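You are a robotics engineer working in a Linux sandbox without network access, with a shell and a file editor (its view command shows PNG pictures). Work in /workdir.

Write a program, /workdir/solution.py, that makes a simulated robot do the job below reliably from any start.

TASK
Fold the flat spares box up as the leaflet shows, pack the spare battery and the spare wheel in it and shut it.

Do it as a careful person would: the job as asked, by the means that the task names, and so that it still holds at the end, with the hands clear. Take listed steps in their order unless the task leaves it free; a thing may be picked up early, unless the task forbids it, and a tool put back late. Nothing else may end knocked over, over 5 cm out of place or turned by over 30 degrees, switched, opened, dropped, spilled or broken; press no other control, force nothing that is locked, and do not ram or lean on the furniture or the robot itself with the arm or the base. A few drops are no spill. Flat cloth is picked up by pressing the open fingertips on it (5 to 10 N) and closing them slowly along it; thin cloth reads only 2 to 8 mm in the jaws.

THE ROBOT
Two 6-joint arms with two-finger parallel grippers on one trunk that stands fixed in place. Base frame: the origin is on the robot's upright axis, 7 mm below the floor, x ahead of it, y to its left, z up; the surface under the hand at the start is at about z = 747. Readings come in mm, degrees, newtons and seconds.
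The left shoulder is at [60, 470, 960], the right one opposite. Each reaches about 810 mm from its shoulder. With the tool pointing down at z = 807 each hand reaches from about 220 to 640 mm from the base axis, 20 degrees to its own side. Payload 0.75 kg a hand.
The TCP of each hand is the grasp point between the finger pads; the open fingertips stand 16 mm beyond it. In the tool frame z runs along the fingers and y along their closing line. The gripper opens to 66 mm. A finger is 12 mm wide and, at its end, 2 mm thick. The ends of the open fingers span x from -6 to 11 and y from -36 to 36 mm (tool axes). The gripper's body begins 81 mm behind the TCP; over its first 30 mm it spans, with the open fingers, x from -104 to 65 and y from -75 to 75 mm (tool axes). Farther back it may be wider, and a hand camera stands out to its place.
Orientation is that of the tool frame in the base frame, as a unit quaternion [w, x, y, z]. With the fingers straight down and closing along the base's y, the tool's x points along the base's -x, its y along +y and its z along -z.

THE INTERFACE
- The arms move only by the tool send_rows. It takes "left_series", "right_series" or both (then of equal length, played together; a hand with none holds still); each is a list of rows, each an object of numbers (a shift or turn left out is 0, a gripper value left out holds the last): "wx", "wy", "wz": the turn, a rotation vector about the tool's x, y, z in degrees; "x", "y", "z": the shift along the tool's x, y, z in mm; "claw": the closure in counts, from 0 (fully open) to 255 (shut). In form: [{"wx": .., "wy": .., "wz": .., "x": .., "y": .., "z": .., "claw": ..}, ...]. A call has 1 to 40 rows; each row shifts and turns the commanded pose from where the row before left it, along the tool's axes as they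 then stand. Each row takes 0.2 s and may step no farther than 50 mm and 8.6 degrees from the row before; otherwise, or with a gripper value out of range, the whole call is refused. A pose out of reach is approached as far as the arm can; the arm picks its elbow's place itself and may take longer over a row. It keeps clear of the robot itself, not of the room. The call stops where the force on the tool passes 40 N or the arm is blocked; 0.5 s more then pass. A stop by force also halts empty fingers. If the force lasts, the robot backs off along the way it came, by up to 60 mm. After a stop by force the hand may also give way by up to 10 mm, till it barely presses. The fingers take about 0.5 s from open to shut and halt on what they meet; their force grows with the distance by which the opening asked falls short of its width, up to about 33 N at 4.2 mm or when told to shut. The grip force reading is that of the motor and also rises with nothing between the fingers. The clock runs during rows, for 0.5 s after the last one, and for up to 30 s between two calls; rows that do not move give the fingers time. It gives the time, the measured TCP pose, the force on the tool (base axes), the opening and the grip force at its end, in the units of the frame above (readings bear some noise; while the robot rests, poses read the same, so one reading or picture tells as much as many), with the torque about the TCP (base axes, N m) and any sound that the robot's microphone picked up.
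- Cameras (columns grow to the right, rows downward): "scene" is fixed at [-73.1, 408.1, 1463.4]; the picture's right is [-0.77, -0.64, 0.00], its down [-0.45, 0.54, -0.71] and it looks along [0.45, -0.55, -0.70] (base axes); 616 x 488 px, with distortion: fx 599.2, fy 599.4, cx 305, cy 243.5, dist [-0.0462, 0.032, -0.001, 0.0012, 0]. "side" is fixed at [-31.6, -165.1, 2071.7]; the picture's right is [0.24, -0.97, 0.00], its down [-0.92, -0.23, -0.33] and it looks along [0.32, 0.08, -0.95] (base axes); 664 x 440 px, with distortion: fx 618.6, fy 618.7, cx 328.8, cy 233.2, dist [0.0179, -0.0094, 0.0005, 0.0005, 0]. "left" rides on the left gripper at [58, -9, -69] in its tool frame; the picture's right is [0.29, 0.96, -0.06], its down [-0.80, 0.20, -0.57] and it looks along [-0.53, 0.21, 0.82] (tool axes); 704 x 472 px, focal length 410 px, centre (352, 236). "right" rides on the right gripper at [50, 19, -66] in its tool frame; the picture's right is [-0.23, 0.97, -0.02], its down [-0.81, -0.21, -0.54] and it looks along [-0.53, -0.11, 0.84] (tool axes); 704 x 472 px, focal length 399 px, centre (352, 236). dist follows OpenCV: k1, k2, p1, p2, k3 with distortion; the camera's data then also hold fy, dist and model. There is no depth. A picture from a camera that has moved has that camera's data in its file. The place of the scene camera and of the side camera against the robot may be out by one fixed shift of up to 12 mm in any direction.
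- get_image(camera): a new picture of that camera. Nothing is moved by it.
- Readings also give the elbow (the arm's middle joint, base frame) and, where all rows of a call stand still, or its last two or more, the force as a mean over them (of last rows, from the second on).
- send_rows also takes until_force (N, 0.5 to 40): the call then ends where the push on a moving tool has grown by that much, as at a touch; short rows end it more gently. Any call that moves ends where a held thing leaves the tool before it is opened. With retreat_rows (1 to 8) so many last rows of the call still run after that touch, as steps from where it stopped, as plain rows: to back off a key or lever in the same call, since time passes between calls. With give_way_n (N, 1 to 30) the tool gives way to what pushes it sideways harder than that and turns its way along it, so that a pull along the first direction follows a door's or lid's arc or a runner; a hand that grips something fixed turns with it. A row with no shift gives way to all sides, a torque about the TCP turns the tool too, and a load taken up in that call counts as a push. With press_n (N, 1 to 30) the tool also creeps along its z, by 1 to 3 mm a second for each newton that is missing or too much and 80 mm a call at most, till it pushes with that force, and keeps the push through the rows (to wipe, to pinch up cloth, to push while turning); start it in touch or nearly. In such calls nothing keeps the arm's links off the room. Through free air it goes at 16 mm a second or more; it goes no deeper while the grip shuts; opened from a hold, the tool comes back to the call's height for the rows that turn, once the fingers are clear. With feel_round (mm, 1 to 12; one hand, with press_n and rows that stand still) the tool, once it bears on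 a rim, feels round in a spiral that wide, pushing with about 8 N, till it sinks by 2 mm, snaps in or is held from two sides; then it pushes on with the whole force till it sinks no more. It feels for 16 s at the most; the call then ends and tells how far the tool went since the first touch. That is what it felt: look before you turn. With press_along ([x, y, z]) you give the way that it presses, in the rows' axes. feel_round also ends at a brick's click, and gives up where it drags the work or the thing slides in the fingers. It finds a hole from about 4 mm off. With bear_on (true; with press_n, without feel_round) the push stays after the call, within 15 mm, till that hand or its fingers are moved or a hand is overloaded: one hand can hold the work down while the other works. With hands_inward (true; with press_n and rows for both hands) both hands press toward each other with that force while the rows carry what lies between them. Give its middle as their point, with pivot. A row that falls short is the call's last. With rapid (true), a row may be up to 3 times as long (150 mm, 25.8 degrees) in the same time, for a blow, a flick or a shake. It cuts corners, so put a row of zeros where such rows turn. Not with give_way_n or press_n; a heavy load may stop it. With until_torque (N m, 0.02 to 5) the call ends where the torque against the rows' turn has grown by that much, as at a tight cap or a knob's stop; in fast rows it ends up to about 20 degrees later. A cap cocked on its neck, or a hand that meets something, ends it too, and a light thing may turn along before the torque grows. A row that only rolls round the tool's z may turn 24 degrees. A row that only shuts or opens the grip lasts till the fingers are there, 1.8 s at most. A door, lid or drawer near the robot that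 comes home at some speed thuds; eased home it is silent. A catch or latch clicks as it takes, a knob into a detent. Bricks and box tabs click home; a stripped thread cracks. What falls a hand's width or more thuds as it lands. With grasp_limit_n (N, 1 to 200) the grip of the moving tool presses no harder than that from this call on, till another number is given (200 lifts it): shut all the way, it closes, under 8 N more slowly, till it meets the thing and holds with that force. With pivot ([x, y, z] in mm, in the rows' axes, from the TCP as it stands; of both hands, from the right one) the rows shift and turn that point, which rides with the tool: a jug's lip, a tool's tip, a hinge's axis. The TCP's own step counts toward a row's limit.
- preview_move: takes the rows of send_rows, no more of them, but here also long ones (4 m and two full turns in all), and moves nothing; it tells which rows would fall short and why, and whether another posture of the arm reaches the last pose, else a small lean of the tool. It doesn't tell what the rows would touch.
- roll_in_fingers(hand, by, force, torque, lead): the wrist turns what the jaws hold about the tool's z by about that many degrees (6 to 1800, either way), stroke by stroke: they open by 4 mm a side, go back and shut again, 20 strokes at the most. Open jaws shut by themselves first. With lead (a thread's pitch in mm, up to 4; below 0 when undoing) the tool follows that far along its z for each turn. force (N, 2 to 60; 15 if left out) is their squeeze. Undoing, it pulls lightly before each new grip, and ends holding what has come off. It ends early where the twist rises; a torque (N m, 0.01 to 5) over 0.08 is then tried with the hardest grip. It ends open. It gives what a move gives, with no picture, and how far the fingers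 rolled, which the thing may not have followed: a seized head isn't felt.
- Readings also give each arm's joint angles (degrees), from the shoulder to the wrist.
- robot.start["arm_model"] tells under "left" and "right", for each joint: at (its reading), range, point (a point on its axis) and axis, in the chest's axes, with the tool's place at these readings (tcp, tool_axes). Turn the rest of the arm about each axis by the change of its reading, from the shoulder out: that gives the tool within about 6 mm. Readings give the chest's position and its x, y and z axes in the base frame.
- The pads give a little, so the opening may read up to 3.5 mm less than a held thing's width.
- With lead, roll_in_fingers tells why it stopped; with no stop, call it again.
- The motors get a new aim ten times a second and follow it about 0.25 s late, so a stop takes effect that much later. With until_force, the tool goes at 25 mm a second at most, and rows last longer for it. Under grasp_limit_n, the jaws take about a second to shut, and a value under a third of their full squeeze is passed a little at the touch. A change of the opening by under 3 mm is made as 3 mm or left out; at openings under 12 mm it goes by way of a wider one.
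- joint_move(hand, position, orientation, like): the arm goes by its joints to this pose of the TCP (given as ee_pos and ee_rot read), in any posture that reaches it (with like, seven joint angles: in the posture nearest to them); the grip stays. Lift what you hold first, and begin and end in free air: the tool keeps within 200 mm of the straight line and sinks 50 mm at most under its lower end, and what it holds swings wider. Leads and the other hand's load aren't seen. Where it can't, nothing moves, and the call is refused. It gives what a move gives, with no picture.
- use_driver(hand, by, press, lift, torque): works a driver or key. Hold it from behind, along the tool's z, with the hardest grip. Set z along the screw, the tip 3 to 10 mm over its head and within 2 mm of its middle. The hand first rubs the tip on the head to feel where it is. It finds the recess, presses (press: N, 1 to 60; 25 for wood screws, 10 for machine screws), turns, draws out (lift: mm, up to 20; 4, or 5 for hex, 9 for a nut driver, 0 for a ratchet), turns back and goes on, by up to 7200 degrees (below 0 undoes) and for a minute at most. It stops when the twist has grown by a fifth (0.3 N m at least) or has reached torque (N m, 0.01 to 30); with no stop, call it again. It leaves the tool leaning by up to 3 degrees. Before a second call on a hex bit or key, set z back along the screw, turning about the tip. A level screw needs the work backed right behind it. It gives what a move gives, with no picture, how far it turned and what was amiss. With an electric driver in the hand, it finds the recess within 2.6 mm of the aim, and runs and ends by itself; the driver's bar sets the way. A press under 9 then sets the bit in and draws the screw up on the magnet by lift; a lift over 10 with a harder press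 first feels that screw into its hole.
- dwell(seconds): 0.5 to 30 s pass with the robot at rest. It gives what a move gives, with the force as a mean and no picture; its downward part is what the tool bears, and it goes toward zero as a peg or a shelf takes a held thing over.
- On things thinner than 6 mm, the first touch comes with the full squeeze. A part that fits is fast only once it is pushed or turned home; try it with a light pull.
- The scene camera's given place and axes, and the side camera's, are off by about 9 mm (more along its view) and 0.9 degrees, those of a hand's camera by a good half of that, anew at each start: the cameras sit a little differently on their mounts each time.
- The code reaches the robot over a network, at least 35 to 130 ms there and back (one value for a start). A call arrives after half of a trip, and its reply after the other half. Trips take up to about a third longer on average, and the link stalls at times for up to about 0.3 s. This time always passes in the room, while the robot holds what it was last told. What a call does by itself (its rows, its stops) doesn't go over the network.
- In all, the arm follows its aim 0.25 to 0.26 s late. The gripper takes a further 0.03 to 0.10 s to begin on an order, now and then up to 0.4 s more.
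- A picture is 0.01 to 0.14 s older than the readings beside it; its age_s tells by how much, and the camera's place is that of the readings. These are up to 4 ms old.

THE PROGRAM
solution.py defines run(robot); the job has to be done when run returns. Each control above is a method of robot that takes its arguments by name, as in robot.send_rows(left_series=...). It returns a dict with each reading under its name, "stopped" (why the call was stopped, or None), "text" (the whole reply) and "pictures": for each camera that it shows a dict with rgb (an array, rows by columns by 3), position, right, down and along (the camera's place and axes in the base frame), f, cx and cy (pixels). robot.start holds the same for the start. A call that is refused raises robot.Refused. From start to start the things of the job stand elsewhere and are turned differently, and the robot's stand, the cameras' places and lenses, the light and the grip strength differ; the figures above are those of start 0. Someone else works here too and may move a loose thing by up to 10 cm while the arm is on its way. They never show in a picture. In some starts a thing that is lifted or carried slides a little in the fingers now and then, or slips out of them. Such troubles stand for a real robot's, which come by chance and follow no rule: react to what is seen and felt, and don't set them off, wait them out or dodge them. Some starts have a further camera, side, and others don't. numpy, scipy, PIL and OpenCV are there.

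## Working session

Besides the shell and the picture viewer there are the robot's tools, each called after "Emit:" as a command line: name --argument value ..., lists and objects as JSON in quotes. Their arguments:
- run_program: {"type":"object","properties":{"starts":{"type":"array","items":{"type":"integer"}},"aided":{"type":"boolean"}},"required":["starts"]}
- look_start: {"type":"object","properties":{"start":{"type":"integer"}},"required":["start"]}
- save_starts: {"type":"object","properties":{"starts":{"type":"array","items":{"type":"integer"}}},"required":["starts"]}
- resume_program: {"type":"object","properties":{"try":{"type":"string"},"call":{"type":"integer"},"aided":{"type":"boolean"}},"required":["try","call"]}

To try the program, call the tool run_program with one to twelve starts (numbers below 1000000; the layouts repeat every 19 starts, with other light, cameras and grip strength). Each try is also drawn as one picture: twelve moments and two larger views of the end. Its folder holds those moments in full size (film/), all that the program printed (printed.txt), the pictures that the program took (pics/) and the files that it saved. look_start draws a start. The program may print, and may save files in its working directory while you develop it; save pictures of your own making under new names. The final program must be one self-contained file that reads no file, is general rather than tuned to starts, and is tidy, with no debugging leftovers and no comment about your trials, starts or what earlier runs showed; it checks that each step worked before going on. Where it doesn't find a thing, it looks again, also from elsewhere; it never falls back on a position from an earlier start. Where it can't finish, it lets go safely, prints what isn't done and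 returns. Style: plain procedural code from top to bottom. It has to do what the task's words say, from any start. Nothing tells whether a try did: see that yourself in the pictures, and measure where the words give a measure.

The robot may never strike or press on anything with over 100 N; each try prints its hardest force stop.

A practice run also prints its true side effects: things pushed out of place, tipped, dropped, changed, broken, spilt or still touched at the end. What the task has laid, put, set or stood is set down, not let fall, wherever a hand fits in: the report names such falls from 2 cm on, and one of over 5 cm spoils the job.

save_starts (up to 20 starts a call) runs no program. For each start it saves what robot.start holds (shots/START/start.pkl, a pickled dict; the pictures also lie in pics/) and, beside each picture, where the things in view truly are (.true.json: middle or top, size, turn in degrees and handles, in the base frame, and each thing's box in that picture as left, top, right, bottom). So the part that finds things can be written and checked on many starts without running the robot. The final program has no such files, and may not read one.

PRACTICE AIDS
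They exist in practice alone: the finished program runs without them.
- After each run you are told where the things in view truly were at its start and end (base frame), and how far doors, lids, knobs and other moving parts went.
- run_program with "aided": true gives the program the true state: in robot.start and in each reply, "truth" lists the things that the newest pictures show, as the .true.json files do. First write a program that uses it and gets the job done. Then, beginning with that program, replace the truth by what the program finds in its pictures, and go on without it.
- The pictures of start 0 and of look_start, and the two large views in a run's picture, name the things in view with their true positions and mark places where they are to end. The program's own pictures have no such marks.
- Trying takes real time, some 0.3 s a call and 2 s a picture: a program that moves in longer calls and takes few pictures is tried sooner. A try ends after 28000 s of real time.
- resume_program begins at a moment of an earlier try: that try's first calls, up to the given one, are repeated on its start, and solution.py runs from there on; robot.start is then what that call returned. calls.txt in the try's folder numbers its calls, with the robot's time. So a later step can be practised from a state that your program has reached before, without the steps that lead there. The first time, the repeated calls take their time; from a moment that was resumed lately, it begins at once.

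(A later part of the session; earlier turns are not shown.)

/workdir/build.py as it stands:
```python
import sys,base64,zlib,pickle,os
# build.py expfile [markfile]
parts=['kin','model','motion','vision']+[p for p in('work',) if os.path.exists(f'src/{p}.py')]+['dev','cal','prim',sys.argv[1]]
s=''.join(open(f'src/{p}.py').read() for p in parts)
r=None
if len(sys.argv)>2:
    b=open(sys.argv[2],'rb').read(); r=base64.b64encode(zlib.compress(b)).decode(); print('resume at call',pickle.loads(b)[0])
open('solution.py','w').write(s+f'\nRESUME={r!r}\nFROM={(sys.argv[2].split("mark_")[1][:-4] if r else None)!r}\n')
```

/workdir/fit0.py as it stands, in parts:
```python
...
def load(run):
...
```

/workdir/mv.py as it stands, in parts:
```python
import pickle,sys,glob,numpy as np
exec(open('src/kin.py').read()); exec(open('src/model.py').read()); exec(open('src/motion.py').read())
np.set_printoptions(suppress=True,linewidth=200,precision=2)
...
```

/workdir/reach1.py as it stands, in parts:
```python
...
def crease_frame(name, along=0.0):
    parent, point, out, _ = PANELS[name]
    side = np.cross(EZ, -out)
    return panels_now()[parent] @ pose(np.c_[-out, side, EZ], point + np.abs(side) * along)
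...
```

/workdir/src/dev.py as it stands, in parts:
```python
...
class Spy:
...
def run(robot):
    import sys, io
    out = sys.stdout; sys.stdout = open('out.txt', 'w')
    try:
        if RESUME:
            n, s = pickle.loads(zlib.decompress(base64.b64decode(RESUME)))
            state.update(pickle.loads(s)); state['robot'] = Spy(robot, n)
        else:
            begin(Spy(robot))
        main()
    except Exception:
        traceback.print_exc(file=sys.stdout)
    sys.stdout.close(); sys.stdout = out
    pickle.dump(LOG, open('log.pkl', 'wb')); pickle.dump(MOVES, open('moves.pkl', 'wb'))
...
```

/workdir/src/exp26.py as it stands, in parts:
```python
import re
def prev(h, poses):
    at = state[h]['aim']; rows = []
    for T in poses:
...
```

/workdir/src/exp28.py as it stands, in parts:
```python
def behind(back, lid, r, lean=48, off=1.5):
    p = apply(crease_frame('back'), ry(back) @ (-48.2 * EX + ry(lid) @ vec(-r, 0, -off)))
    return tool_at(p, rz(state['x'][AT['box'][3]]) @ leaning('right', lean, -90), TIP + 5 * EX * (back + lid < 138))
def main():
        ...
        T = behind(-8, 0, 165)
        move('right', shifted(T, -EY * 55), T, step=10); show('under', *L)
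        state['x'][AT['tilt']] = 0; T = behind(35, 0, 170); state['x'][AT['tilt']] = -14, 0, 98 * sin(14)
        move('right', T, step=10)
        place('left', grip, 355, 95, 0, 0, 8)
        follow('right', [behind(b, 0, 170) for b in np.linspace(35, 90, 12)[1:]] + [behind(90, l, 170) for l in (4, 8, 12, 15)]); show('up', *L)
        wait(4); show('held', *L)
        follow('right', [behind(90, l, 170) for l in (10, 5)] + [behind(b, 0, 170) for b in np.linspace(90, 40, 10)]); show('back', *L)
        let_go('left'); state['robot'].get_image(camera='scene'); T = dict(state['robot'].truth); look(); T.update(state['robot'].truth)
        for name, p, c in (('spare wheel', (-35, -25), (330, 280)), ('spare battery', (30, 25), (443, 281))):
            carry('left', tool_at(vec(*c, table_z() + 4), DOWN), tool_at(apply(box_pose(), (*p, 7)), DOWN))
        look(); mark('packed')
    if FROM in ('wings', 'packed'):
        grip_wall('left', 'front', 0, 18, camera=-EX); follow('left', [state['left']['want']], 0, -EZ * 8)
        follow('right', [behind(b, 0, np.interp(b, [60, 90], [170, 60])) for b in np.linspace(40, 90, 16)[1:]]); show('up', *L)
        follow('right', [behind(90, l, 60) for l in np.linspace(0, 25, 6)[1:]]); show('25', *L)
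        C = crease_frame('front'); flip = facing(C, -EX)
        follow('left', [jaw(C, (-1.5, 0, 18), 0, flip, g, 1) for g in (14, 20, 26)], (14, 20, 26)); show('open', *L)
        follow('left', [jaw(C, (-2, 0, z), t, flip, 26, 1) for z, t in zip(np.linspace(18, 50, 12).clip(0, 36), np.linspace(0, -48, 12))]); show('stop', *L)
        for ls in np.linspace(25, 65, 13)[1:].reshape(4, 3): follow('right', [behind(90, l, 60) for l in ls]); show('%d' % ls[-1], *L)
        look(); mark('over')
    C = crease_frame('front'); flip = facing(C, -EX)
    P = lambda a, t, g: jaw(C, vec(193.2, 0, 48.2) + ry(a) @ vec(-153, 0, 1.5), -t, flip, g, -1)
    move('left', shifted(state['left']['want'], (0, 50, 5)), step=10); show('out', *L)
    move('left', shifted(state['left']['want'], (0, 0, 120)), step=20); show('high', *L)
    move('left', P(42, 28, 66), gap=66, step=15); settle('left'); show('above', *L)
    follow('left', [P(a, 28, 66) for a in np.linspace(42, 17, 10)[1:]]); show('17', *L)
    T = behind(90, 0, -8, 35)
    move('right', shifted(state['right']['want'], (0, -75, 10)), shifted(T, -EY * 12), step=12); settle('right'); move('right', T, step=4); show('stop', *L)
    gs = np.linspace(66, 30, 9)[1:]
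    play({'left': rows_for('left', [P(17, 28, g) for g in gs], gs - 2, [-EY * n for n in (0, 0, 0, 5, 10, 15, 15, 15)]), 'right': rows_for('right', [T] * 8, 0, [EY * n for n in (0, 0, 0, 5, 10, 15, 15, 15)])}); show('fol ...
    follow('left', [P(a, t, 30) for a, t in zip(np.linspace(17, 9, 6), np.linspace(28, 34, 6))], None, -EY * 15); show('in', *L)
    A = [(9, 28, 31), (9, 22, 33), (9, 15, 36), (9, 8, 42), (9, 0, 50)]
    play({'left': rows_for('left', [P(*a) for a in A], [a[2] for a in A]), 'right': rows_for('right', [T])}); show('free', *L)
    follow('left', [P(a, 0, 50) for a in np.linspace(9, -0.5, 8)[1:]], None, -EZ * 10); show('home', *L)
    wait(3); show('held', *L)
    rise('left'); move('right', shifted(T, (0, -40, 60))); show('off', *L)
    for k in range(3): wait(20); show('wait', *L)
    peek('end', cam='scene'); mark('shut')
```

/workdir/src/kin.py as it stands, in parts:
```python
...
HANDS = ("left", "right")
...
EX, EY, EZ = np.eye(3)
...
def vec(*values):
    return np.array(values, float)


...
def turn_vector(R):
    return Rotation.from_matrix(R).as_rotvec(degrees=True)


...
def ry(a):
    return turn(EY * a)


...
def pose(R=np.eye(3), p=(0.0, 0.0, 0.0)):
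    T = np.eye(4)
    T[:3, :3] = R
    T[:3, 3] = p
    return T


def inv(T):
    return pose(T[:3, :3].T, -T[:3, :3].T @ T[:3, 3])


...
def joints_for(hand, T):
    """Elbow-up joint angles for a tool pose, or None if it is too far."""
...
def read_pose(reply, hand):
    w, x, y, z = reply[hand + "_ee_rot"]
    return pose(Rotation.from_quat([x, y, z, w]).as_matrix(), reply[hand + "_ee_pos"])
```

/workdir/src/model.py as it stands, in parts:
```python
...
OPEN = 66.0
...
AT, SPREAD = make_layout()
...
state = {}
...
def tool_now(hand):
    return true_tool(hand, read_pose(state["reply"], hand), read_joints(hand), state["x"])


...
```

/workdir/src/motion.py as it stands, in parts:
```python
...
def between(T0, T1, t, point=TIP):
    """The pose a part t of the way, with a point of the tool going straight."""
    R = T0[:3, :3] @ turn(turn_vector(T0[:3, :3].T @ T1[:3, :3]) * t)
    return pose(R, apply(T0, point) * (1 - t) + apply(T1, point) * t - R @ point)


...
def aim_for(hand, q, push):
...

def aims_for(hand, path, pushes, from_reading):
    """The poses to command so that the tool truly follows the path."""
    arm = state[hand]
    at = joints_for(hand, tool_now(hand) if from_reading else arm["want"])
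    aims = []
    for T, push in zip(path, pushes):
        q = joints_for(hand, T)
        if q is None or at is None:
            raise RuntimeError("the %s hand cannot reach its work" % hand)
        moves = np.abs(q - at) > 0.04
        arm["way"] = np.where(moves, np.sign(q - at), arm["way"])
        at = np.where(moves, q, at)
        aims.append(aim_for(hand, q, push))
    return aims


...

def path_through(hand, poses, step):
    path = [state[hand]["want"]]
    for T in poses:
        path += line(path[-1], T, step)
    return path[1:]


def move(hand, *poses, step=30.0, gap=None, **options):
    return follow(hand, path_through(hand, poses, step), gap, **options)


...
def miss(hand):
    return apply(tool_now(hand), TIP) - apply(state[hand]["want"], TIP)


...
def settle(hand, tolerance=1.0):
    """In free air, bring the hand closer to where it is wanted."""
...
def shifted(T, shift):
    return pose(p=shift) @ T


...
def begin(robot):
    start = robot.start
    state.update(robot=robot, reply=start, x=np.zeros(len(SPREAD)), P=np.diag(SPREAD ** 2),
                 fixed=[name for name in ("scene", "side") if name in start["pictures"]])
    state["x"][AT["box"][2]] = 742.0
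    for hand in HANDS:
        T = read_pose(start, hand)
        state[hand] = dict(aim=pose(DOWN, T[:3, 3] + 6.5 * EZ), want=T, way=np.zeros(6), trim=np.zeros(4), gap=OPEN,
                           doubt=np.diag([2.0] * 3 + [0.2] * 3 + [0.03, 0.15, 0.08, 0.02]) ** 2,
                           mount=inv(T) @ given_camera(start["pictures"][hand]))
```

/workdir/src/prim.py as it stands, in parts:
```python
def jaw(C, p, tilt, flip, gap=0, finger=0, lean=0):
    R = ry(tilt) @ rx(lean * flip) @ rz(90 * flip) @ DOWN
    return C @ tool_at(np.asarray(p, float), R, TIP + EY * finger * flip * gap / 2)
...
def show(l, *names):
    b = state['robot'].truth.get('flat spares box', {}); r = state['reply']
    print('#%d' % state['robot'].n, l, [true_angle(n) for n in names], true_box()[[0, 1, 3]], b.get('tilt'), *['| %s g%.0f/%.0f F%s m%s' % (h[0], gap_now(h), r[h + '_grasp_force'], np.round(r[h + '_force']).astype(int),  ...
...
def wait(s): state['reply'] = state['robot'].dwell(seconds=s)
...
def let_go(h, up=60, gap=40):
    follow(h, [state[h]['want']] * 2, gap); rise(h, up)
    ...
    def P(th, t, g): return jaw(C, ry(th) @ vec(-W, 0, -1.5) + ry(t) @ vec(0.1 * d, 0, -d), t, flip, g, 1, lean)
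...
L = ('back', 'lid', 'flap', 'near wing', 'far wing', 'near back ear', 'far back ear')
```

```bash
cd /workdir && python3 - <<'E'
s=open('src/motion.py').read()
a=s.index('def aims_for'); b=s.index('def path_through')
new='''def plan_for(hand, path, gap=None, push=(0, 0, 0), from_reading=False):
    """The aims and gaps that take a hand through true poses. gap and push (N) are one value or one for each pose."""
    arm = state[hand]
    gaps = np.broadcast_to(arm["gap"] if gap is None else gap, len(path))
    at = joints_for(hand, tool_now(hand) if from_reading else arm["want"])
    plan = []
    for T, g, force in zip(path, gaps, np.broadcast_to(push, (len(path), 3))):
        q = joints_for(hand, T)
        if q is None or at is None:
            raise RuntimeError("the %s hand cannot reach its work" % hand)
        moves = np.abs(q - at) > 0.04
        arm["way"] = np.where(moves, np.sign(q - at), arm["way"])
        at = np.where(moves, q, at)
        plan.append((shifted(aim_for(hand, q, force), arm["lead"]), float(g)))
    arm["want"], arm["gap"] = path[-1], plan[-1][1]
    return plan


def in_short_steps(start, plan):
    steps = []
    for aim, gap in plan:
        step = inv(start) @ aim
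        count = int(max(np.linalg.norm(step[:3, 3]) / 48, np.linalg.norm(turn_vector(step[:3, :3])) / 8.4)) + 1
        steps += [(between(start, aim, (k + 1) / count, np.zeros(3)), gap) for k in range(count)]
        start = aim
    return steps


def row_to(hand, aim, gap):
    step = inv(state[hand]["aim"]) @ aim
    state[hand]["aim"] = aim
    values = [*step[:3, 3], *turn_vector(step[:3, :3]), np.clip(255 * (1 - gap / OPEN), 0, 255)]
    return dict(zip(("x", "y", "z", "wx", "wy", "wz", "claw"), map(float, values)))


def take_aim_as_read(hand):
    state[hand]["aim"] = read_pose(state["reply"], hand)
    state[hand]["doubt"] += np.diag([8.0] * 3 + [1.0] * 3 + [0.0] * 4) ** 2


def play(plans, carrying=False, **options):
    """Move one or both hands. Card that leaves the fingers is no fault unless a thing is being carried."""
    while any(plans.values()):
        plans = {hand: in_short_steps(state[hand]["aim"], plan) for hand, plan in plans.items() if plan}
        count = min(40, max(map(len, plans.values())))
        rows = {hand + "_series": [row_to(hand, *plan[min(k, len(plan) - 1)]) for k in range(count)]
                for hand, plan in plans.items()}
        reply = state["reply"] = state["robot"].send_rows(**rows, **options)
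        let_slip = re.search(r"stopped in row (\\d+).*held thing left", reply["text"])
        if let_slip and not carrying:
            for hand in HANDS:
                plans[hand] = plans.get(hand, [])[int(let_slip[1]) - 1:] or [(state[hand]["aim"], state[hand]["gap"])]
                take_aim_as_read(hand)
            continue
        astray = [hand for hand in HANDS if reply["stopped"] or hand + " hand out of reach" in reply["text"]]
        for hand in astray:
            take_aim_as_read(hand)
            state[hand].update(want=tool_now(hand), lead=np.zeros(3))
        if astray:
            raise RuntimeError(reply["stopped"] or "the %s hand fell short" % astray[0])
        plans = {hand: plan[count:] for hand, plan in plans.items()}


def follow(hand, path, gap=None, push=(0, 0, 0), from_reading=False, **options):
    play({hand: plan_for(hand, path, gap, push, from_reading)}, **options)


'''
s=s[:a]+new+s[b:]
s=s.replace("trim=np.zeros(4), gap=OPEN,","trim=np.zeros(4), lead=np.zeros(3), gap=OPEN,")
open('src/motion.py','w').write(s)
k=open('src/kin.py').read()
open('src/kin.py','w').write('import re\n\n'+k)
d=open('src/dev.py').read()
d=d.replace("state['robot'] = Spy(robot, n)\n","state['robot'] = Spy(robot, n)\n            for h in HANDS: state[h].setdefault('lead', np.zeros(3))\n").replace("l[:90]","l[:170]")
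open('src/dev.py','w').write(d)
s=open('src/exp28.py').read()
a=s.index("        let_go('left'); state['robot']"); b=s.index("        follow('right', [behind(b, 0, np.interp")
s=s[:a]+s[b:]
a=s.index("    P = lambda a, t, g"); b=s.index("    wait(3); show('held'")
s=s[:a]+'''    def P(a, r, t, g=40): return jaw(crease_frame('front'), vec(193.2, 0, 48.2) + ry(a) @ vec(-r, 0, 1.5), -t, flip, g, -1)
    move('left', shifted(state['left']['want'], (0, 50, 5)), step=10); show('out', *L)
    move('left', shifted(state['left']['want'], (0, 0, 120)), step=20); show('high', *L)
    move('left', shifted(P(18, 166, 28), EZ * 75), gap=40, step=15); settle('left'); show('above', *L)
    move('left', P(18, 166, 28), step=8); show('18', *L)
    T = behind(90, 0, -8, 35)
    move('right', shifted(state['right']['want'], (0, -75, 10)), shifted(T, -EY * 12), step=12); settle('right'); move('right', T, step=4); show('stop', *L)
    y0 = state['x'][AT['box'][1]]
    for a in ((18, 158, 28), (18, 152, 28), (18, 147, 28), (17, 147, 28), (13, 147, 30), (9, 147, 32), (8, 147, 32), (8, 150, 22), (8, 152, 10), (8, 152, 0)):
        state['left']['lead'] -= 0.8 * miss('left'); state['x'][AT['box'][1]] = y0 + miss('right')[1]
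        move('left', P(*a), P(*a), step=4); show('%s %s' % (a, state['left']['lead'].round()), *L[:3])
    follow('left', [P(a, 152, 0) for a in np.linspace(8, -0.5, 8)[1:]], None, -EZ * 10); show('home', *L)
'''+s[b:]
open('src/exp29.py','w').write(s)
E
python3 build.py exp29 runs/053_start10/mark_wings.pkl
```

```text
resume at call 470
```

Emit:
resume_program --try "053_start10" --call 470 --aided true

```text
start 10: the program ran to its end; ended at 1069 s after 52 calls; force stops 0; side effects: none; picture: runs/057_start10/film.png
truly, at the start (base frame, mm): flat spares box middle [390.0, -187.0, 735.0], turned 179.0 degrees; spare battery middle [449.0, 105.0, 743.0], turned -31.0 degrees; flat spares box inside top [390.0, -189.0, 737.0], turned 179.0 degrees; spare wheel middle [343.0, 54.0, 743.0], turned -85.0 degrees; flat spares box right side middle [274.0, -185.0, 735.0], turned to 0.0 degrees (shut 90.0, open 0.0); flat spares box right front ear middle [276.0, -63.0, 735.0], turned to -0.0 degrees (shut 90.0, open 0.0); flat spares box front wall middle [392.0, -66.0, 735.0], turned to -0.0 degrees (shut 90.0, open 0.0); flat spares box wall top middle [392.0, -39.0, 735.0], turned to -0.0 degrees (shut 90.0, open 0.0); flat spares box right back ear middle [272.0, -305.0, 735.0], turned to 0.0 degrees (shut 90.0, open 0.0); flat spares box back wall middle [388.0, -308.0, 735.0], turned to -0.0 degrees (shut 90.0, open 0.0); flat spares box inner wall middle [392.0, -12.0, 735.0], turned to 0.0 degrees (shut 90.0, open 0.0); flat spares box left side middle [505.0, -189.0, 735.0], turned to 0.0 degrees (shut 90.0, open 0.0); flat spares box left front ear middle [507.0, -66.0, 735.0], turned to -0.0 degrees (shut 90.0, open 0.0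); flat spares box left back ear middle [503.0, -309.0, 735.0], turned to 0.0 degrees (shut 90.0, open 0.0); flat spares box right lid wing middle [280.0, -425.0, 735.0], turned to 0.0 degrees (shut 90.0, open 0.0); flat spares box lid middle [386.0, -423.0, 735.0], turned to 0.0 degrees (shut 90.0, open 0.0)
truly, at the end (base frame, mm): flat spares box middle [358.0, 103.0, 736.0], turned 180.0 degrees; spare battery middle [443.0, 281.0, 743.0], turned 0.0 degrees; spare wheel middle [330.0, 280.0, 743.0], turned -83.0 degrees; flat spares box wall top middle [358.0, 197.0, 784.0], turned to 88.2 degrees (shut 90.0, open 0.0); flat spares box back wall middle [357.0, 6.0, 760.0], turned to 87.4 degrees (shut 90.0, open 0.0); flat spares box lid flap middle [358.0, 189.0, 765.0], turned to 87.2 degrees (shut 90.0, open 0.0); flat spares box right back ear middle [293.0, 10.0, 760.0], turned to 89.4 degrees (shut 90.0, open 0.0); flat spares box inner wall middle [358.0, 193.0, 760.0], turned to 90.9 degrees (shut 90.0, open 0.0); flat spares box left back ear middle [422.0, 10.0, 760.0], turned to 89.4 degrees (shut 90.0, open 0.0); flat spares box lid middle [358.0, 96.0, 784.0], turned to 92.3 degrees (shut 90.0, open 0.0); flat spares box left lid wing middle [441.0, 99.0, 766.0], turned to 101.8 degrees (shut 90.0, open 0.0); flat spares box right lid wing middle [272.0, 100.0, 765.0], turned to 93.8 degrees (shut 90.0, open 0.0); flat spares box left side middle [450.0, 103.0, 760.0], turned to 89.4 degrees (shut 90.0, open 0.0); flat spares box right side middle [266.0, 104.0, 760.0], turned to 89.5 degrees (shut 90.0, open 0.0); spares box leaflet middle [688.0, -343.0, 867.0], turned -88.0 degrees
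truly, parts that move: flat spares box right side turns from 90 (shut) to 0 (open) degrees: 0 at the start, 0 to 89.6 on the way, 89.5 at the end; flat spares box right front ear turns from 90 (shut) to 0 (open) degrees: -0 at the start, -0 to -0 on the way, -0 at the end; flat spares box front wall turns from 90 (shut) to 0 (open) degrees: -0 at the start, -0 to 90.5 on the way, 89.4 at the end; flat spares box wall top turns from 90 (shut) to 0 (open) degrees: -0 at the start, -0 to 90.6 on the way, 88.2 at the end; flat spares box right back ear turns from 90 (shut) to 0 (open) degrees: 0 at the start, 0 to 90.1 on the way, 89.4 at the end; flat spares box back wall turns from 90 (shut) to 0 (open) degrees: -0 at the start, -2.2 to 90.5 on the way, 87.4 at the end; flat spares box inner wall turns from 90 (shut) to 0 (open) degrees: 0 at the start, 0 to 91.1 on the way, 90.9 at the end; flat spares box left side turns from 90 (shut) to 0 (open) degrees: 0 at the start, 0 to 89.5 on the way, 89.4 at the end
```

```bash
cd /workdir && cat $(ls -d runs/* | tail -1)/out.txt | tail -n +10 | cut -c1-190
```

```text
#492 stop [90.5, 21.4, 72.0, 93.8, 101.9, 90.1, 90.1] [356.6 101.6  -0.9] 0 | l g26/1 F[2 0 4] m[ 0  1 -1] | r g0/16 F[ -6 -10   4] m[-1 -2  2]
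#493 35 [90.5, 29.9, 72.0, 93.8, 101.9, 90.1, 90.1] [357.  101.6  -0.8] 0 | l g26/1 F[1 0 3] m[ 0  1 -1] | r g0/16 F[-5 -9  5] m[ 0 -2  4]
#494 45 [90.5, 41.2, 72.0, 93.8, 101.9, 90.1, 90.1] [357.2 101.6  -0.8] 0 | l g26/1 F[2 0 4] m[ 0  1 -1] | r g0/16 F[ -6 -11   5] m[0 0 3]
#495 55 [90.5, 51.8, 72.0, 93.8, 101.9, 90.1, 90.1] [357.8 102.2  -0.6] 0 | l g26/1 F[2 1 2] m[ 0  1 -1] | r g0/16 F[ -6 -12   5] m[ 1 -1  3]
#496 65 [90.5, 62.9, 72.0, 93.8, 101.9, 90.1, 90.1] [357.8 102.2  -0.6] 0 | l g26/1 F[1 1 4] m[ 0  1 -1] | r g0/16 F[ -6 -10   4] m[ 2 -1  3]
MARK over 497 t 970.6
#498 out [90.5, 62.2, 72.0, 93.8, 101.8, 90.0, 90.1] [357.5 103.9  -0.5] 0 | l g26/0 F[ 7 -2 -9] m[ 0 -2  0] | r g0/17 F[-4 -8  5] m[1 0 4]
#499 high [90.5, 62.2, 72.0, 93.8, 101.8, 90.0, 90.0] [357.5 103.9  -0.5] 0 | l g26/0 F[ 0  0 -7] m[3 2 0] | r g0/16 F[-4 -7  6] m[1 0 4]
#500 above [90.5, 62.1, 72.0, 93.8, 101.8, 90.0, 90.0] [357.4 104.4  -0.3] 0 | l g40/0 F[-8  4 -1] m[1 0 0] | r g0/16 F[-5 -7  5] m[1 0 4]
#501 18 [90.5, 70.8, 72.1, 93.8, 101.8, 90.0, 90.0] [356.6 101.4  -0.3] 0 | l g40/0 F[1 0 4] m[-1 -1  3] | r g0/16 F[-4 -6  4] m[0 1 3]
#504 stop [90.5, 71.0, 72.3, 93.8, 101.8, 90.0, 90.0] [356.7 101.1  -0.6] 0 | l g40/0 F[ 1 -1  5] m[-1 -1  2] | r g0/16 F[ -9 -10   3] m[ 0 -1  0]
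#505 (18, 158, 28) [ 1.  1. -2.] [90.3, 72.2, 85.5] [357.7 101.4  -1. ] 0 | l g40/0 F[-6  6  4] m[ 0  1 -1] | r g0/16 F[-7 -9  4] m[ 0 -1 -1]
#506 (18, 152, 28) [ 1. -0. -1.] [90.2, 72.1, 98.6] [357.7 101.4  -1. ] 0 | l g40/0 F[-7  7  2] m[0 1 0] | r g0/16 F[ -8 -10   4] m[ 0 -1 -1]
#507 (18, 147, 28) [ 0. -1. -1.] [90.1, 72.5, 108.5] [357.7 101.4  -1. ] 0 | l g41/1 F[-6  8  4] m[0 1 0] | r g0/17 F[-7 -9  2] m[ 0 -1 -1]
#508 (17, 147, 28) [ 0. -1. -1.] [90.0, 73.1, 108.6] [358.4 101.4  -0.9] 0 | l g40/1 F[1 1 5] m[1 0 1] | r g0/17 F[-6 -9  4] m[ 0 -1 -1]
#509 (13, 147, 30) [-0. -1. -2.] [90.1, 77.3, 110.2] [358.7 101.4  -1. ] 0 | l g40/0 F[0 1 5] m[ 1 -1  0] | r g0/16 F[-7 -8  3] m[ 0 -1 -1]
#510 (9, 147, 32) [-1. -1. -2.] [90.3, 80.7, 106.7] [356.6 101.4  -0.3] 0 | l g41/2 F[2 0 5] m[-1  0  0] | r g0/16 F[-7 -8  3] m[ 0 -1 -1]
#511 (8, 147, 32) [-0. -1. -2.] [90.3, 81.8, 105.5] [356.6 101.4  -0.3] 0 | l g41/2 F[0 1 3] m[-1  0  0] | r g0/17 F[-6 -9  4] m[ 0 -1 -1]
#512 (8, 150, 22) [ 1. -1. -2.] [89.9, 82.5, 94.4] [358.4 101.6  -0.3] 0 | l g40/0 F[-1  1 -8] m[-1  0 -1] | r g0/16 F[-7 -7  3] m[ 0 -1 -1]
#513 (8, 152, 10) [ 1. -1. -1.] [89.6, 82.8, 94.1] [358.4 101.6  -0.3] 0 | l g40/0 F[-7  6  2] m[ 0 -1 -1] | r g0/16 F[-6 -8  4] m[ 0 -1 -1]
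#514 (8, 152, 0) [ 1. -1. -1.] [89.0, 83.1, 93.4] [358.4 102.4  -0.3] 0 | l g40/0 F[-7  7  1] m[ 1 -1  0] | r g0/16 F[-6 -8  3] m[ 0 -1 -1]
#515 home [88.3, 92.7, 87.3, 93.8, 101.8, 89.5, 89.5] [357.6 102.6  -0.3] 0 | l g41/2 F[-4  1 24] m[-4  3  0] | r g0/16 F[-6 -9  3] m[ 0 -1 -1]
#516 held [88.3, 92.7, 87.3, 93.8, 101.8, 89.5, 89.5] [357.6 102.6  -0.3] 0 | l g41/2 F[-1 -1 24] m[-4  3  0] | r g0/16 F[-6 -8  3] m[ 0 -1 -1]
#518 off [87.4, 92.3, 87.2, 93.8, 101.8, 89.4, 89.4] [357.6 103.4  -0.3] 0 | l g40/0 F[ 0  1 -6] m[ 0 -1  1] | r g0/16 F[ 7  7 -5] m[0 2 1]
#519 wait [87.4, 92.3, 87.2, 93.8, 101.8, 89.4, 89.4] [357.6 103.4  -0.3] 0 | l g40/0 F[ 0 -1 -7] m[ 0 -1  1] | r g0/16 F[ 7  9 -5] m[0 1 1]
#520 wait [87.4, 92.3, 87.2, 93.8, 101.8, 89.4, 89.4] [357.6 103.4  -0.3] 0 | l g40/0 F[-1  0 -6] m[ 0 -1  1] | r g0/17 F[ 7  9 -5] m[0 1 1]
#521 wait [87.4, 92.3, 87.2, 93.8, 101.8, 89.4, 89.4] [357.6 103.4  -0.3] 0 | l g40/0 F[ 0  0 -6] m[ 0 -1  1] | r g0/17 F[ 7  8 -6] m[0 1 1]
  T#522 end box [358.0, 103.0, 736.0] 0.0 tilt 0 rim 88.2, back 87.4, flap 87.2, inner 90.9, far back ear 89.4, lid 92.3, far wing 101.8, near wing 93.8, far side 89.4, near side 89.5
MARK shut 522 t 1069.0
```

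```bash
cd /workdir && grep -l "  slide_blank(\|; slide_blank(" runs/*/solution.py; for d in $(grep -l "  slide_blank(\|; slide_blank(" runs/*/solution.py); do dd=$(dirname $d); echo == $dd; (cat $dd/out.txt 2>/dev/null || cat $dd/printed.txt) | grep -v "^fit\|^miss" | tail -8 | cut -c1-200; done; cat top.py; ls shots
```

```text
runs/031_start10/solution.py
runs/032_start10/solution.py
== runs/031_start10
    ~~~~^^
  File "solution.py", line 830, in main
    lift('right', 'far side'); roll('right', 'far side')
    ~~~~^^^^^^^^^^^^^^^^^^^^^
  File "solution.py", line 802, in lift
    assert true_angle(name) > 8
           ^^^^^^^^^^^^^^^^^^^^
AssertionError
== runs/032_start10
    ~~~~^^
  File "solution.py", line 832, in main
    lift('right', 'far side'); roll('right', 'far side')
    ~~~~^^^^^^^^^^^^^^^^^^^^^
  File "solution.py", line 804, in lift
    assert true_angle(name) > 8
           ^^^^^^^^^^^^^^^^^^^^
AssertionError
import pickle,numpy as np,cv2
exec(''.join(open(f'src/{p}.py').read() for p in ['kin','model','motion','vision']))
o=[]
for s in range(20):
    S=pickle.load(open(f'shots/{s}/start.pkl','rb'))
    g=np.stack(np.meshgrid(np.arange(900,50,-3.),np.arange(600,-750,-3.),[742.],indexing='ij'),-1)[:,:,0]
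    ims=[sample(v['rgb'],project(v,given_camera(v),g)) for v in(S['pictures']['side'],S['pictures']['scene'])]
    im=np.where((ims[0].max(2)<105)[...,None]&(ims[1].max(2)>ims[0].max(2))[...,None],ims[1],ims[0]).copy()
    for x in range(200,900,100): cv2.line(im,(0,(900-x)//3),(450,(900-x)//3),(0,0,255) if x!=500 else(255,0,0),1)
    cv2.line(im,(200,0),(200,300),(255,0,0),1);cv2.putText(im,str(s),(5,270),0,.8,(0,255,0),2)
    o.append(im)
cv2.imwrite('pics/a.png',np.vstack([np.hstack(o[i:i+4]) for i in range(0,20,4)])[...,::-1])
0
1
10
11
12
13
14
15
16
17
18
19
2
3
4
5
6
7
8
9
```

```bash
cd /workdir && head -12 runs/031_start10/out.txt | cut -c1-200; grep -n "slide_blank(" runs/031_start10/solution.py runs/032_start10/solution.py | cut -c1-220; head -8 runs/032_start10/out.txt | cut -c1-200; python3 top.py
```

```text
grip 51.5 12.3
grip 33.5 13.6
  T#82 slid box [382.0, -69.0, 736.0] -3.0 tilt 0 
MARK slid 82 t 142.8
#91 set -0.0 A [16.3  3.1] B [-49.6  -0.5] [ 1.  1. -7.] [-15. -11.  -1.] miss [-0.9  2.8  0.8] [381.4 -69.6   0.   -3.3]
#99 set 0.0 A [13.1  2.4] B [-52.8  -1.4] [-7. 12. 10.] [13. 10. -0.] miss [-5.2 -0.5  0. ] [381.  -69.6   0.   -3.5]
#100 push -0.0 A [16.5  3.8] B [-49.4  -0.5] [  7. -11.  10.] [-17.  -7.   2.] miss [4.8 1.6 1.1] [374.8 -69.6   0.   -2.7]
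#101 lift 14 0.1 A [20.8  2.3] B [-43.5   9.7] [  8. -10.  10.] [-15.  -5.   6.] miss [9.5 0.2 0.1] [374.4 -69.8   0.   -2.9]
#102 lift 28 0.1 A [24.2  2.4] B [-37.5  20.6] [  7. -10.  10.] [-13.  -6.   5.] miss [11.6 -1.6  0.1] [374.4 -69.8   0.   -2.9]
#103 lift 42 0.1 A [25.2  2.4] B [-32.6  30.4] [  7. -10.  11.] [-11.  -7.   4.] miss [10.1 -1.4  0.1] [374.4 -69.8   0.   -2.9]
#104 off 0.1 A [ 7.7 39.9] B [-58.3  40.4] [ 7. -9. 11.] [12.  9.  2.] miss [0.5 1.1 0.2] [375.2 -69.4   0.   -2.9]
Traceback (most recent call last):
runs/031_start10/solution.py:664:def slide_blank(goal):
runs/031_start10/solution.py:825:        slide_blank(pose(rz(-6), (377, -50, table_z()))); state['robot'].get_image(camera='scene'); peek('slid'); sync()
runs/032_start10/solution.py:664:def slide_blank(goal):
runs/032_start10/solution.py:827:        slide_blank(pose(rz(-6), (377, -50, table_z()))); state['robot'].get_image(camera='scene'); peek('slid'); sync()
#89 set -0.0 A [15.   2.8] B [-50.9  -0.8] [-1.  0. -6.] [-20. -18.   3.] miss [-3.5  3.6  0.5] [382.8 -68.6   0.   -3.5]
#97 set 0.0 A [14.1  1.9] B [-51.8  -1.6] [-7.  9. 14.] [17. 16.  3.] miss [-3.7  0.  -0.3] [382.8 -68.6   0.   -3.5]
#98 push 0.0 A [16.6  2. ] B [-49.3  -0.9] [ 7. -9. 16.] [-22. -15.  11.] miss [4.9 7.3 0. ] [376.4 -70.2   0.   -3.8]
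#99 lift 8 10.0 A [17.4  2.1] B [-48.4   7.5] [ 7. -8. 16.] [-25. -14.  -2.] miss [ 5.5 14.9  1.3] [376.  -74.    0.   -5.5]
#100 lift 16 0.1 A [30.5  2.5] B [-33.5  13.5] [ 7. -8. 15.] [-11.  -9.   3.] miss [18.7  7.4  1. ] [376.  -73.2   0.   -5.3]
#101 lift 25 0.1 A [44.7  2.6] B [-17.9  20.1] [ 5. -7. 16.] [-11. -11.   1.] miss [32.   5.7  1. ] [376.  -73.2   0.   -5.3]
#102 lift 33 0.1 A [47.7  4.9] B [-13.8  28.9] [ 7. -7. 15.] [-18. -13.   2.] miss [32.7 10.4  3.6] [376.4 -73.2   0.   -5.5]
#103 lift 42 0.1 A [39.7 13.5] B [-18.7  44. ] [ 9. -9. 18.] [-26. -13.   6.] miss [23.3 12.7 12.7] [376.4 -73.2   0.   -5.5]
```

View /workdir/pics/a.png

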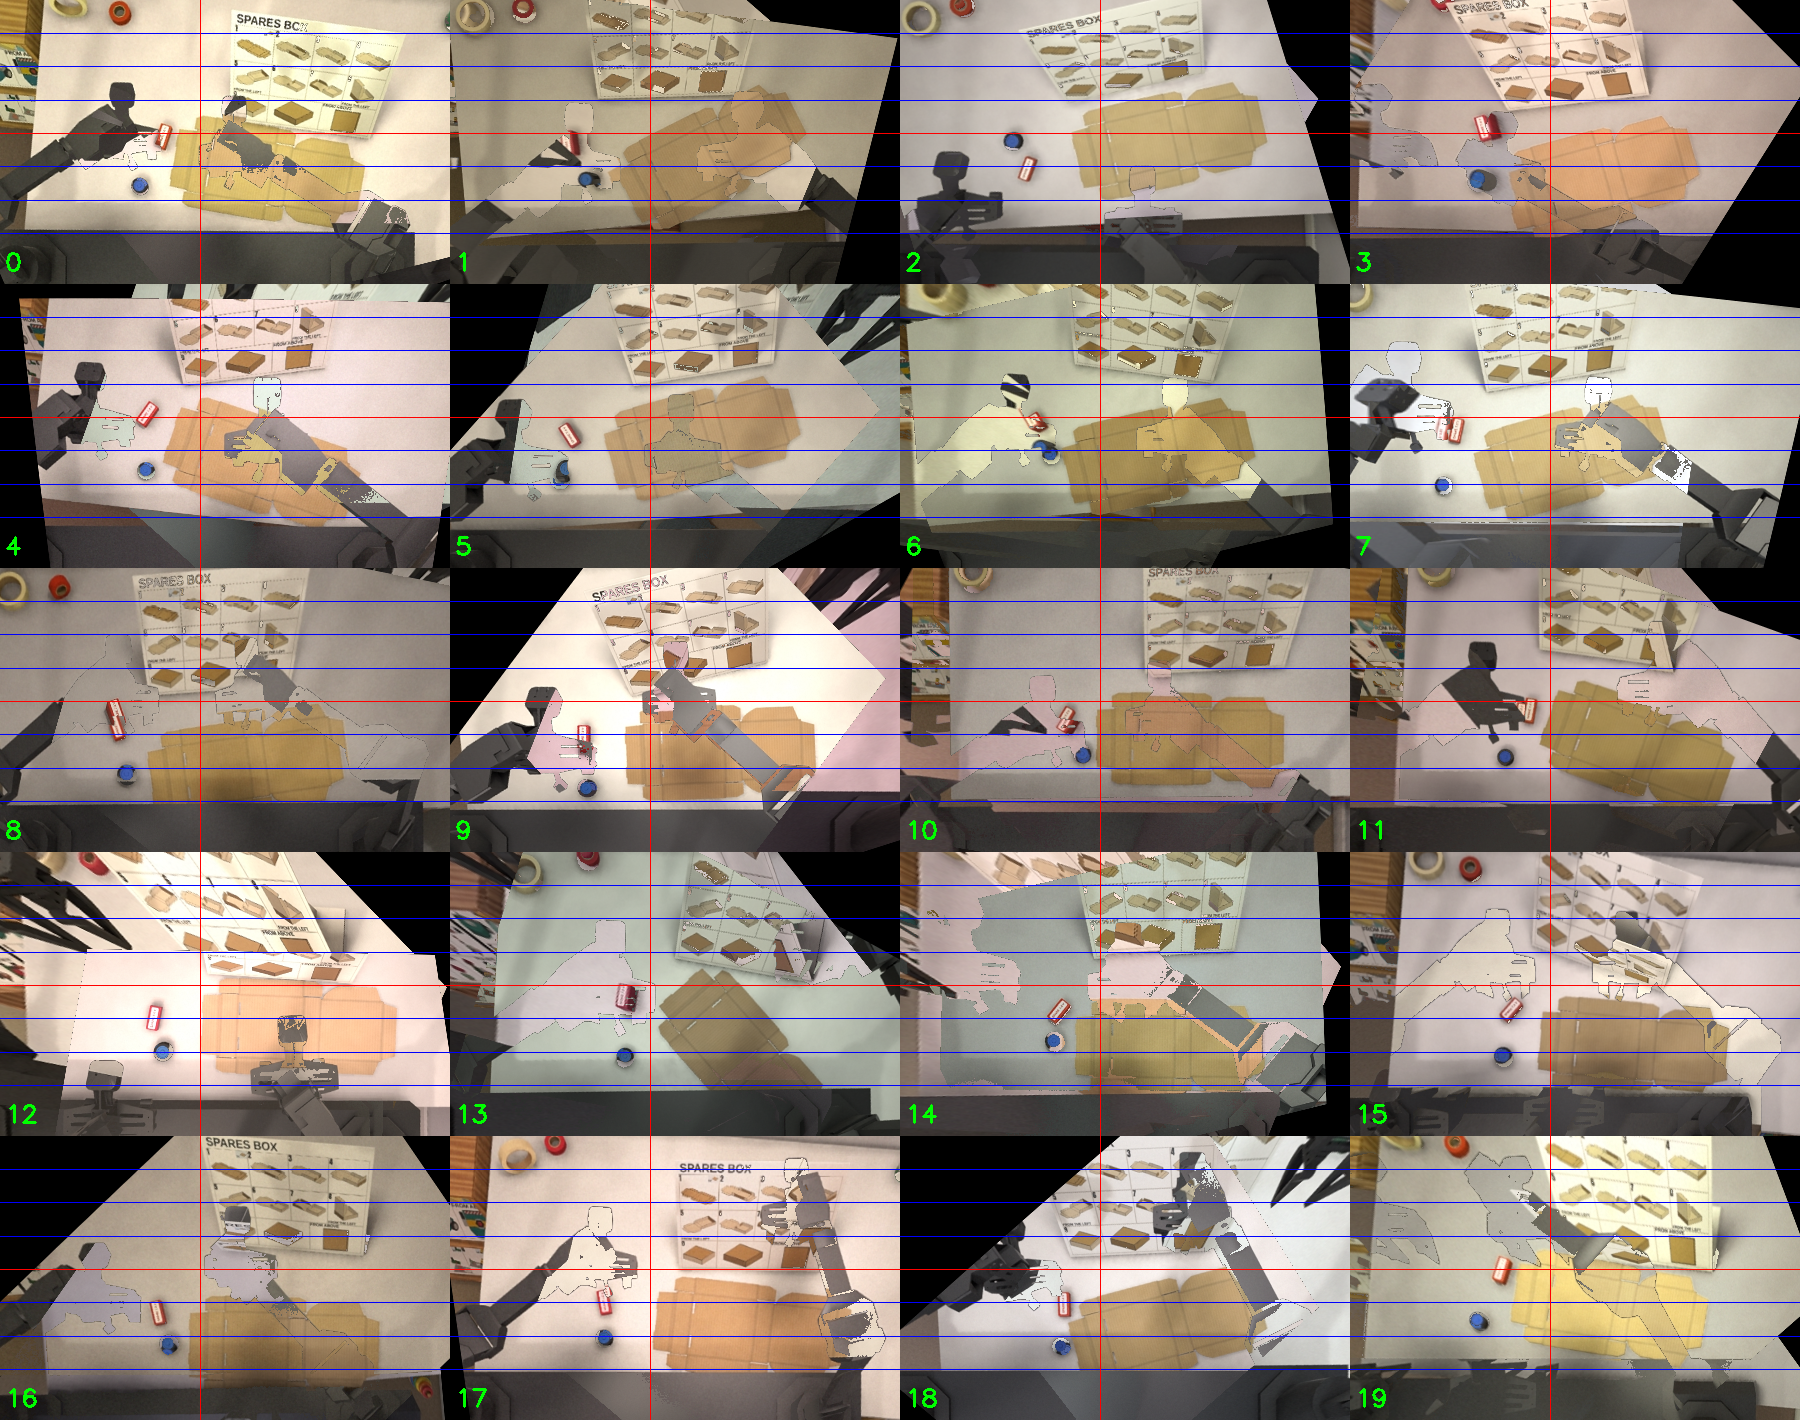

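Emit:
save_starts --starts '[20,22,23,24,25,26,27,28,29,30,31,32,33,34,35,36,37,38,39,40]'

```text
shots/20: start.pkl, pics/000_scene.true.json, pics/000_right.true.json, pics/000_left.true.json, pics/000_side.true.json
shots/22: start.pkl, pics/000_scene.true.json, pics/000_right.true.json, pics/000_left.true.json, pics/000_side.true.json
shots/23: start.pkl, pics/000_scene.true.json, pics/000_right.true.json, pics/000_left.true.json, pics/000_side.true.json
shots/24: start.pkl, pics/000_scene.true.json, pics/000_right.true.json, pics/000_left.true.json, pics/000_side.true.json
shots/25: start.pkl, pics/000_scene.true.json, pics/000_right.true.json, pics/000_left.true.json, pics/000_side.true.json
shots/26: start.pkl, pics/000_scene.true.json, pics/000_right.true.json, pics/000_left.true.json, pics/000_side.true.json
shots/27: start.pkl, pics/000_scene.true.json, pics/000_right.true.json, pics/000_left.true.json, pics/000_side.true.json
shots/28: start.pkl, pics/000_scene.true.json, pics/000_right.true.json, pics/000_left.true.json, pics/000_side.true.json
shots/29: start.pkl, pics/000_scene.true.json, pics/000_right.true.json, pics/000_left.true.json, pics/000_side.true.json
shots/30: start.pkl, pics/000_scene.true.json, pics/000_right.true.json, pics/000_left.true.json, pics/000_side.true.json
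shots/31: start.pkl, pics/000_scene.true.json, pics/000_right.true.json, pics/000_left.true.json, pics/000_side.true.json
shots/32: start.pkl, pics/000_scene.true.json, pics/000_right.true.json, pics/000_left.true.json, pics/000_side.true.json
shots/33: start.pkl, pics/000_scene.true.json, pics/000_right.true.json, pics/000_left.true.json, pics/000_side.true.json
shots/34: start.pkl, pics/000_scene.true.json, pics/000_right.true.json, pics/000_left.true.json, pics/000_side.true.json
shots/35: start.pkl, pics/000_scene.true.json, pics/000_right.true.json, pics/000_left.true.json, pics/000_side.true.json
shots/36: start.pkl, pics/000_scene.true.json, pics/000_right.true.json, pics/000_left.true.json, pics/000_side.true.json
shots/37: start.pkl, pics/000_scene.true.json, pics/000_right.true.json, pics/000_left.true.json, pics/000_side.true.json
shots/38: start.pkl, pics/000_scene.true.json, pics/000_right.true.json, pics/000_left.true.json, pics/000_side.true.json
shots/39: start.pkl, pics/000_scene.true.json, pics/000_right.true.json, pics/000_left.true.json, pics/000_side.true.json
shots/40: start.pkl, pics/000_scene.true.json, pics/000_right.true.json, pics/000_left.true.json, pics/000_side.true.json
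```

```bash
cd /workdir && python3 - <<'E'
import json,glob,os
for s in sorted(map(int,os.listdir('shots')),key=lambda s:(s%19,s)):
    T={}
    fs=glob.glob(f'shots/{s}/pics/*.true.json')
    for f in fs:
        for t in json.load(open(f))['things']: T[t['name']]=t
    def d(n):
        t=T.get(n); return '-' if not t else '%d,%d y%d t%d %s'%(*t['centre'][:2],t['yaw'],t['tilt'],'x'.join('%d'%v for v in t['size']) if 'spare ' in n else '')
    print(s,len(fs),'|',d('flat spares box'),'|',d('spare battery'),'|',d('spare wheel'),'|',d('spares box leaflet'))
E
```

```text
0 4 | 379,-110 y171 t0  | 469,117 y-18 t0 70x34x19 | 322,185 y-71 t0 48x48x19 | -
19 4 | 379,-110 y171 t0  | 469,117 y-18 t0 70x34x19 | 322,185 y-71 t0 48x48x19 | 592,-300 y-98 t0 
38 4 | 379,-110 y171 t0  | 469,117 y-18 t0 70x34x19 | 322,185 y-71 t0 48x48x19 | 592,-300 y-98 t0 
1 4 | 404,-110 y-154 t0  | 478,206 y7 t0 70x34x19 | 369,152 y-85 t0 48x48x19 | -
20 4 | 404,-110 y-154 t0  | 478,206 y7 t0 70x34x19 | 369,152 y-85 t0 48x48x19 | -
39 4 | 404,-110 y-154 t0  | 478,206 y7 t0 70x34x19 | 369,152 y-85 t0 48x48x19 | -
2 4 | 464,-113 y-167 t0  | 395,226 y-21 t0 70x34x19 | 477,269 y-88 t0 54x54x19 | -
40 4 | 464,-113 y-167 t0  | 395,226 y-21 t0 70x34x19 | 477,269 y-88 t0 54x54x19 | -
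3 4 | 343,-90 y-165 t0  | 507,170 y16 t0 70x34x19 | 349,190 y-78 t0 55x55x17 | -
22 4 | 343,-90 y-165 t0  | 507,170 y16 t0 70x34x19 | 349,190 y-78 t0 55x55x17 | -
4 4 | 385,-94 y161 t0  | 505,164 y-36 t0 70x34x19 | 340,167 y-67 t0 49x49x17 | -
23 4 | 385,-94 y161 t0  | 505,164 y-36 t0 70x34x19 | 340,167 y-67 t0 49x49x17 | -
5 4 | 428,-71 y-165 t0  | 452,240 y33 t0 70x34x19 | 320,269 y-88 t0 53x53x19 | -
24 4 | 428,-71 y-165 t0  | 452,240 y33 t0 70x34x19 | 320,269 y-88 t0 53x53x19 | -
6 4 | 385,-94 y-167 t0  | 496,184 y31 t0 70x34x19 | 403,148 y-89 t0 51x51x19 | -
25 4 | 385,-94 y-167 t0  | 496,184 y31 t0 70x34x19 | 403,148 y-89 t0 51x51x19 | -
7 4 | 368,7 y-164 t0  | 462,269 y-12 t0 70x34x19 | 299,307 y-91 t0 51x51x17 | -
26 4 | 368,7 y-164 t0  | 462,269 y-12 t0 70x34x19 | 299,307 y-91 t0 51x51x17 | -
8 4 | 292,-41 y-173 t0  | 422,256 y19 t0 70x34x19 | 283,226 y-91 t0 56x56x19 | 628,-43 y-86 t0 
27 4 | 292,-41 y-173 t0  | 422,256 y19 t0 70x34x19 | 283,226 y-91 t0 56x56x19 | -
9 4 | 346,-121 y-178 t0  | 390,200 y0 t0 70x34x19 | 240,191 y-111 t0 53x53x18 | 658,-120 y-76 t0 
28 4 | 346,-122 y-178 t0  | 390,200 y0 t0 70x34x19 | 240,191 y-111 t0 53x53x18 | -
10 4 | 390,-187 y179 t0  | 449,105 y-31 t0 70x34x19 | 343,54 y-85 t0 53x53x17 | -
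29 4 | 390,-187 y179 t0  | 449,105 y-31 t0 70x34x19 | 343,54 y-85 t0 53x53x17 | -
11 4 | 382,-166 y161 t0  | 463,76 y-10 t0 70x34x19 | 324,148 y-58 t0 48x48x19 | -
30 4 | 382,-166 y161 t0  | 463,76 y-10 t0 70x34x19 | 324,148 y-58 t0 48x48x19 | -
12 4 | 381,-208 y178 t0  | 409,128 y-11 t0 70x34x19 | 311,101 y-94 t0 54x54x19 | 619,-242 y-94 t0 
31 4 | 381,-208 y178 t0  | 409,128 y-11 t0 70x34x19 | 311,101 y-94 t0 54x54x19 | 619,-242 y-94 t0 
13 4 | 353,-229 y131 t0  | 456,53 y-10 t0 70x34x19 | 294,68 y-101 t0 51x51x18 | 643,-308 y-101 t0 
32 4 | 353,-229 y131 t0  | 456,53 y-10 t0 70x34x19 | 294,68 y-101 t0 51x51x18 | 643,-308 y-101 t0 
14 4 | 322,-132 y179 t0  | 424,113 y-39 t0 70x34x19 | 336,127 y-91 t0 54x54x17 | -
33 4 | 322,-132 y179 t0  | 424,113 y-39 t0 70x34x19 | 336,127 y-91 t0 54x54x17 | -
15 4 | 326,-178 y175 t0  | 430,103 y-42 t0 70x34x19 | 293,127 y-95 t0 54x54x17 | 645,-188 y-110 t0 
34 4 | 326,-178 y175 t0  | 430,103 y-42 t0 70x34x19 | 293,127 y-95 t0 54x54x17 | 645,-188 y-110 t0 
16 4 | 284,-156 y179 t0  | 373,132 y13 t0 70x34x19 | 281,101 y-122 t0 51x51x19 | 655,-278 y-95 t0 
35 4 | 284,-156 y179 t0  | 373,132 y13 t0 70x34x19 | 281,101 y-122 t0 51x51x19 | 655,-278 y-95 t0 
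17 4 | 326,-220 y174 t0  | 397,127 y10 t0 70x34x19 | 291,127 y-79 t0 50x50x19 | 591,-304 y-91 t0 
36 4 | 326,-220 y174 t0  | 397,127 y10 t0 70x34x19 | 291,127 y-79 t0 50x50x19 | 591,-304 y-91 t0 
18 4 | 296,-127 y-165 t0  | 380,94 y1 t0 70x34x19 | 256,103 y-113 t0 49x49x18 | 629,-129 y-87 t0 
37 4 | 296,-127 y-165 t0  | 380,94 y1 t0 70x34x19 | 256,103 y-113 t0 49x49x18 | -
```

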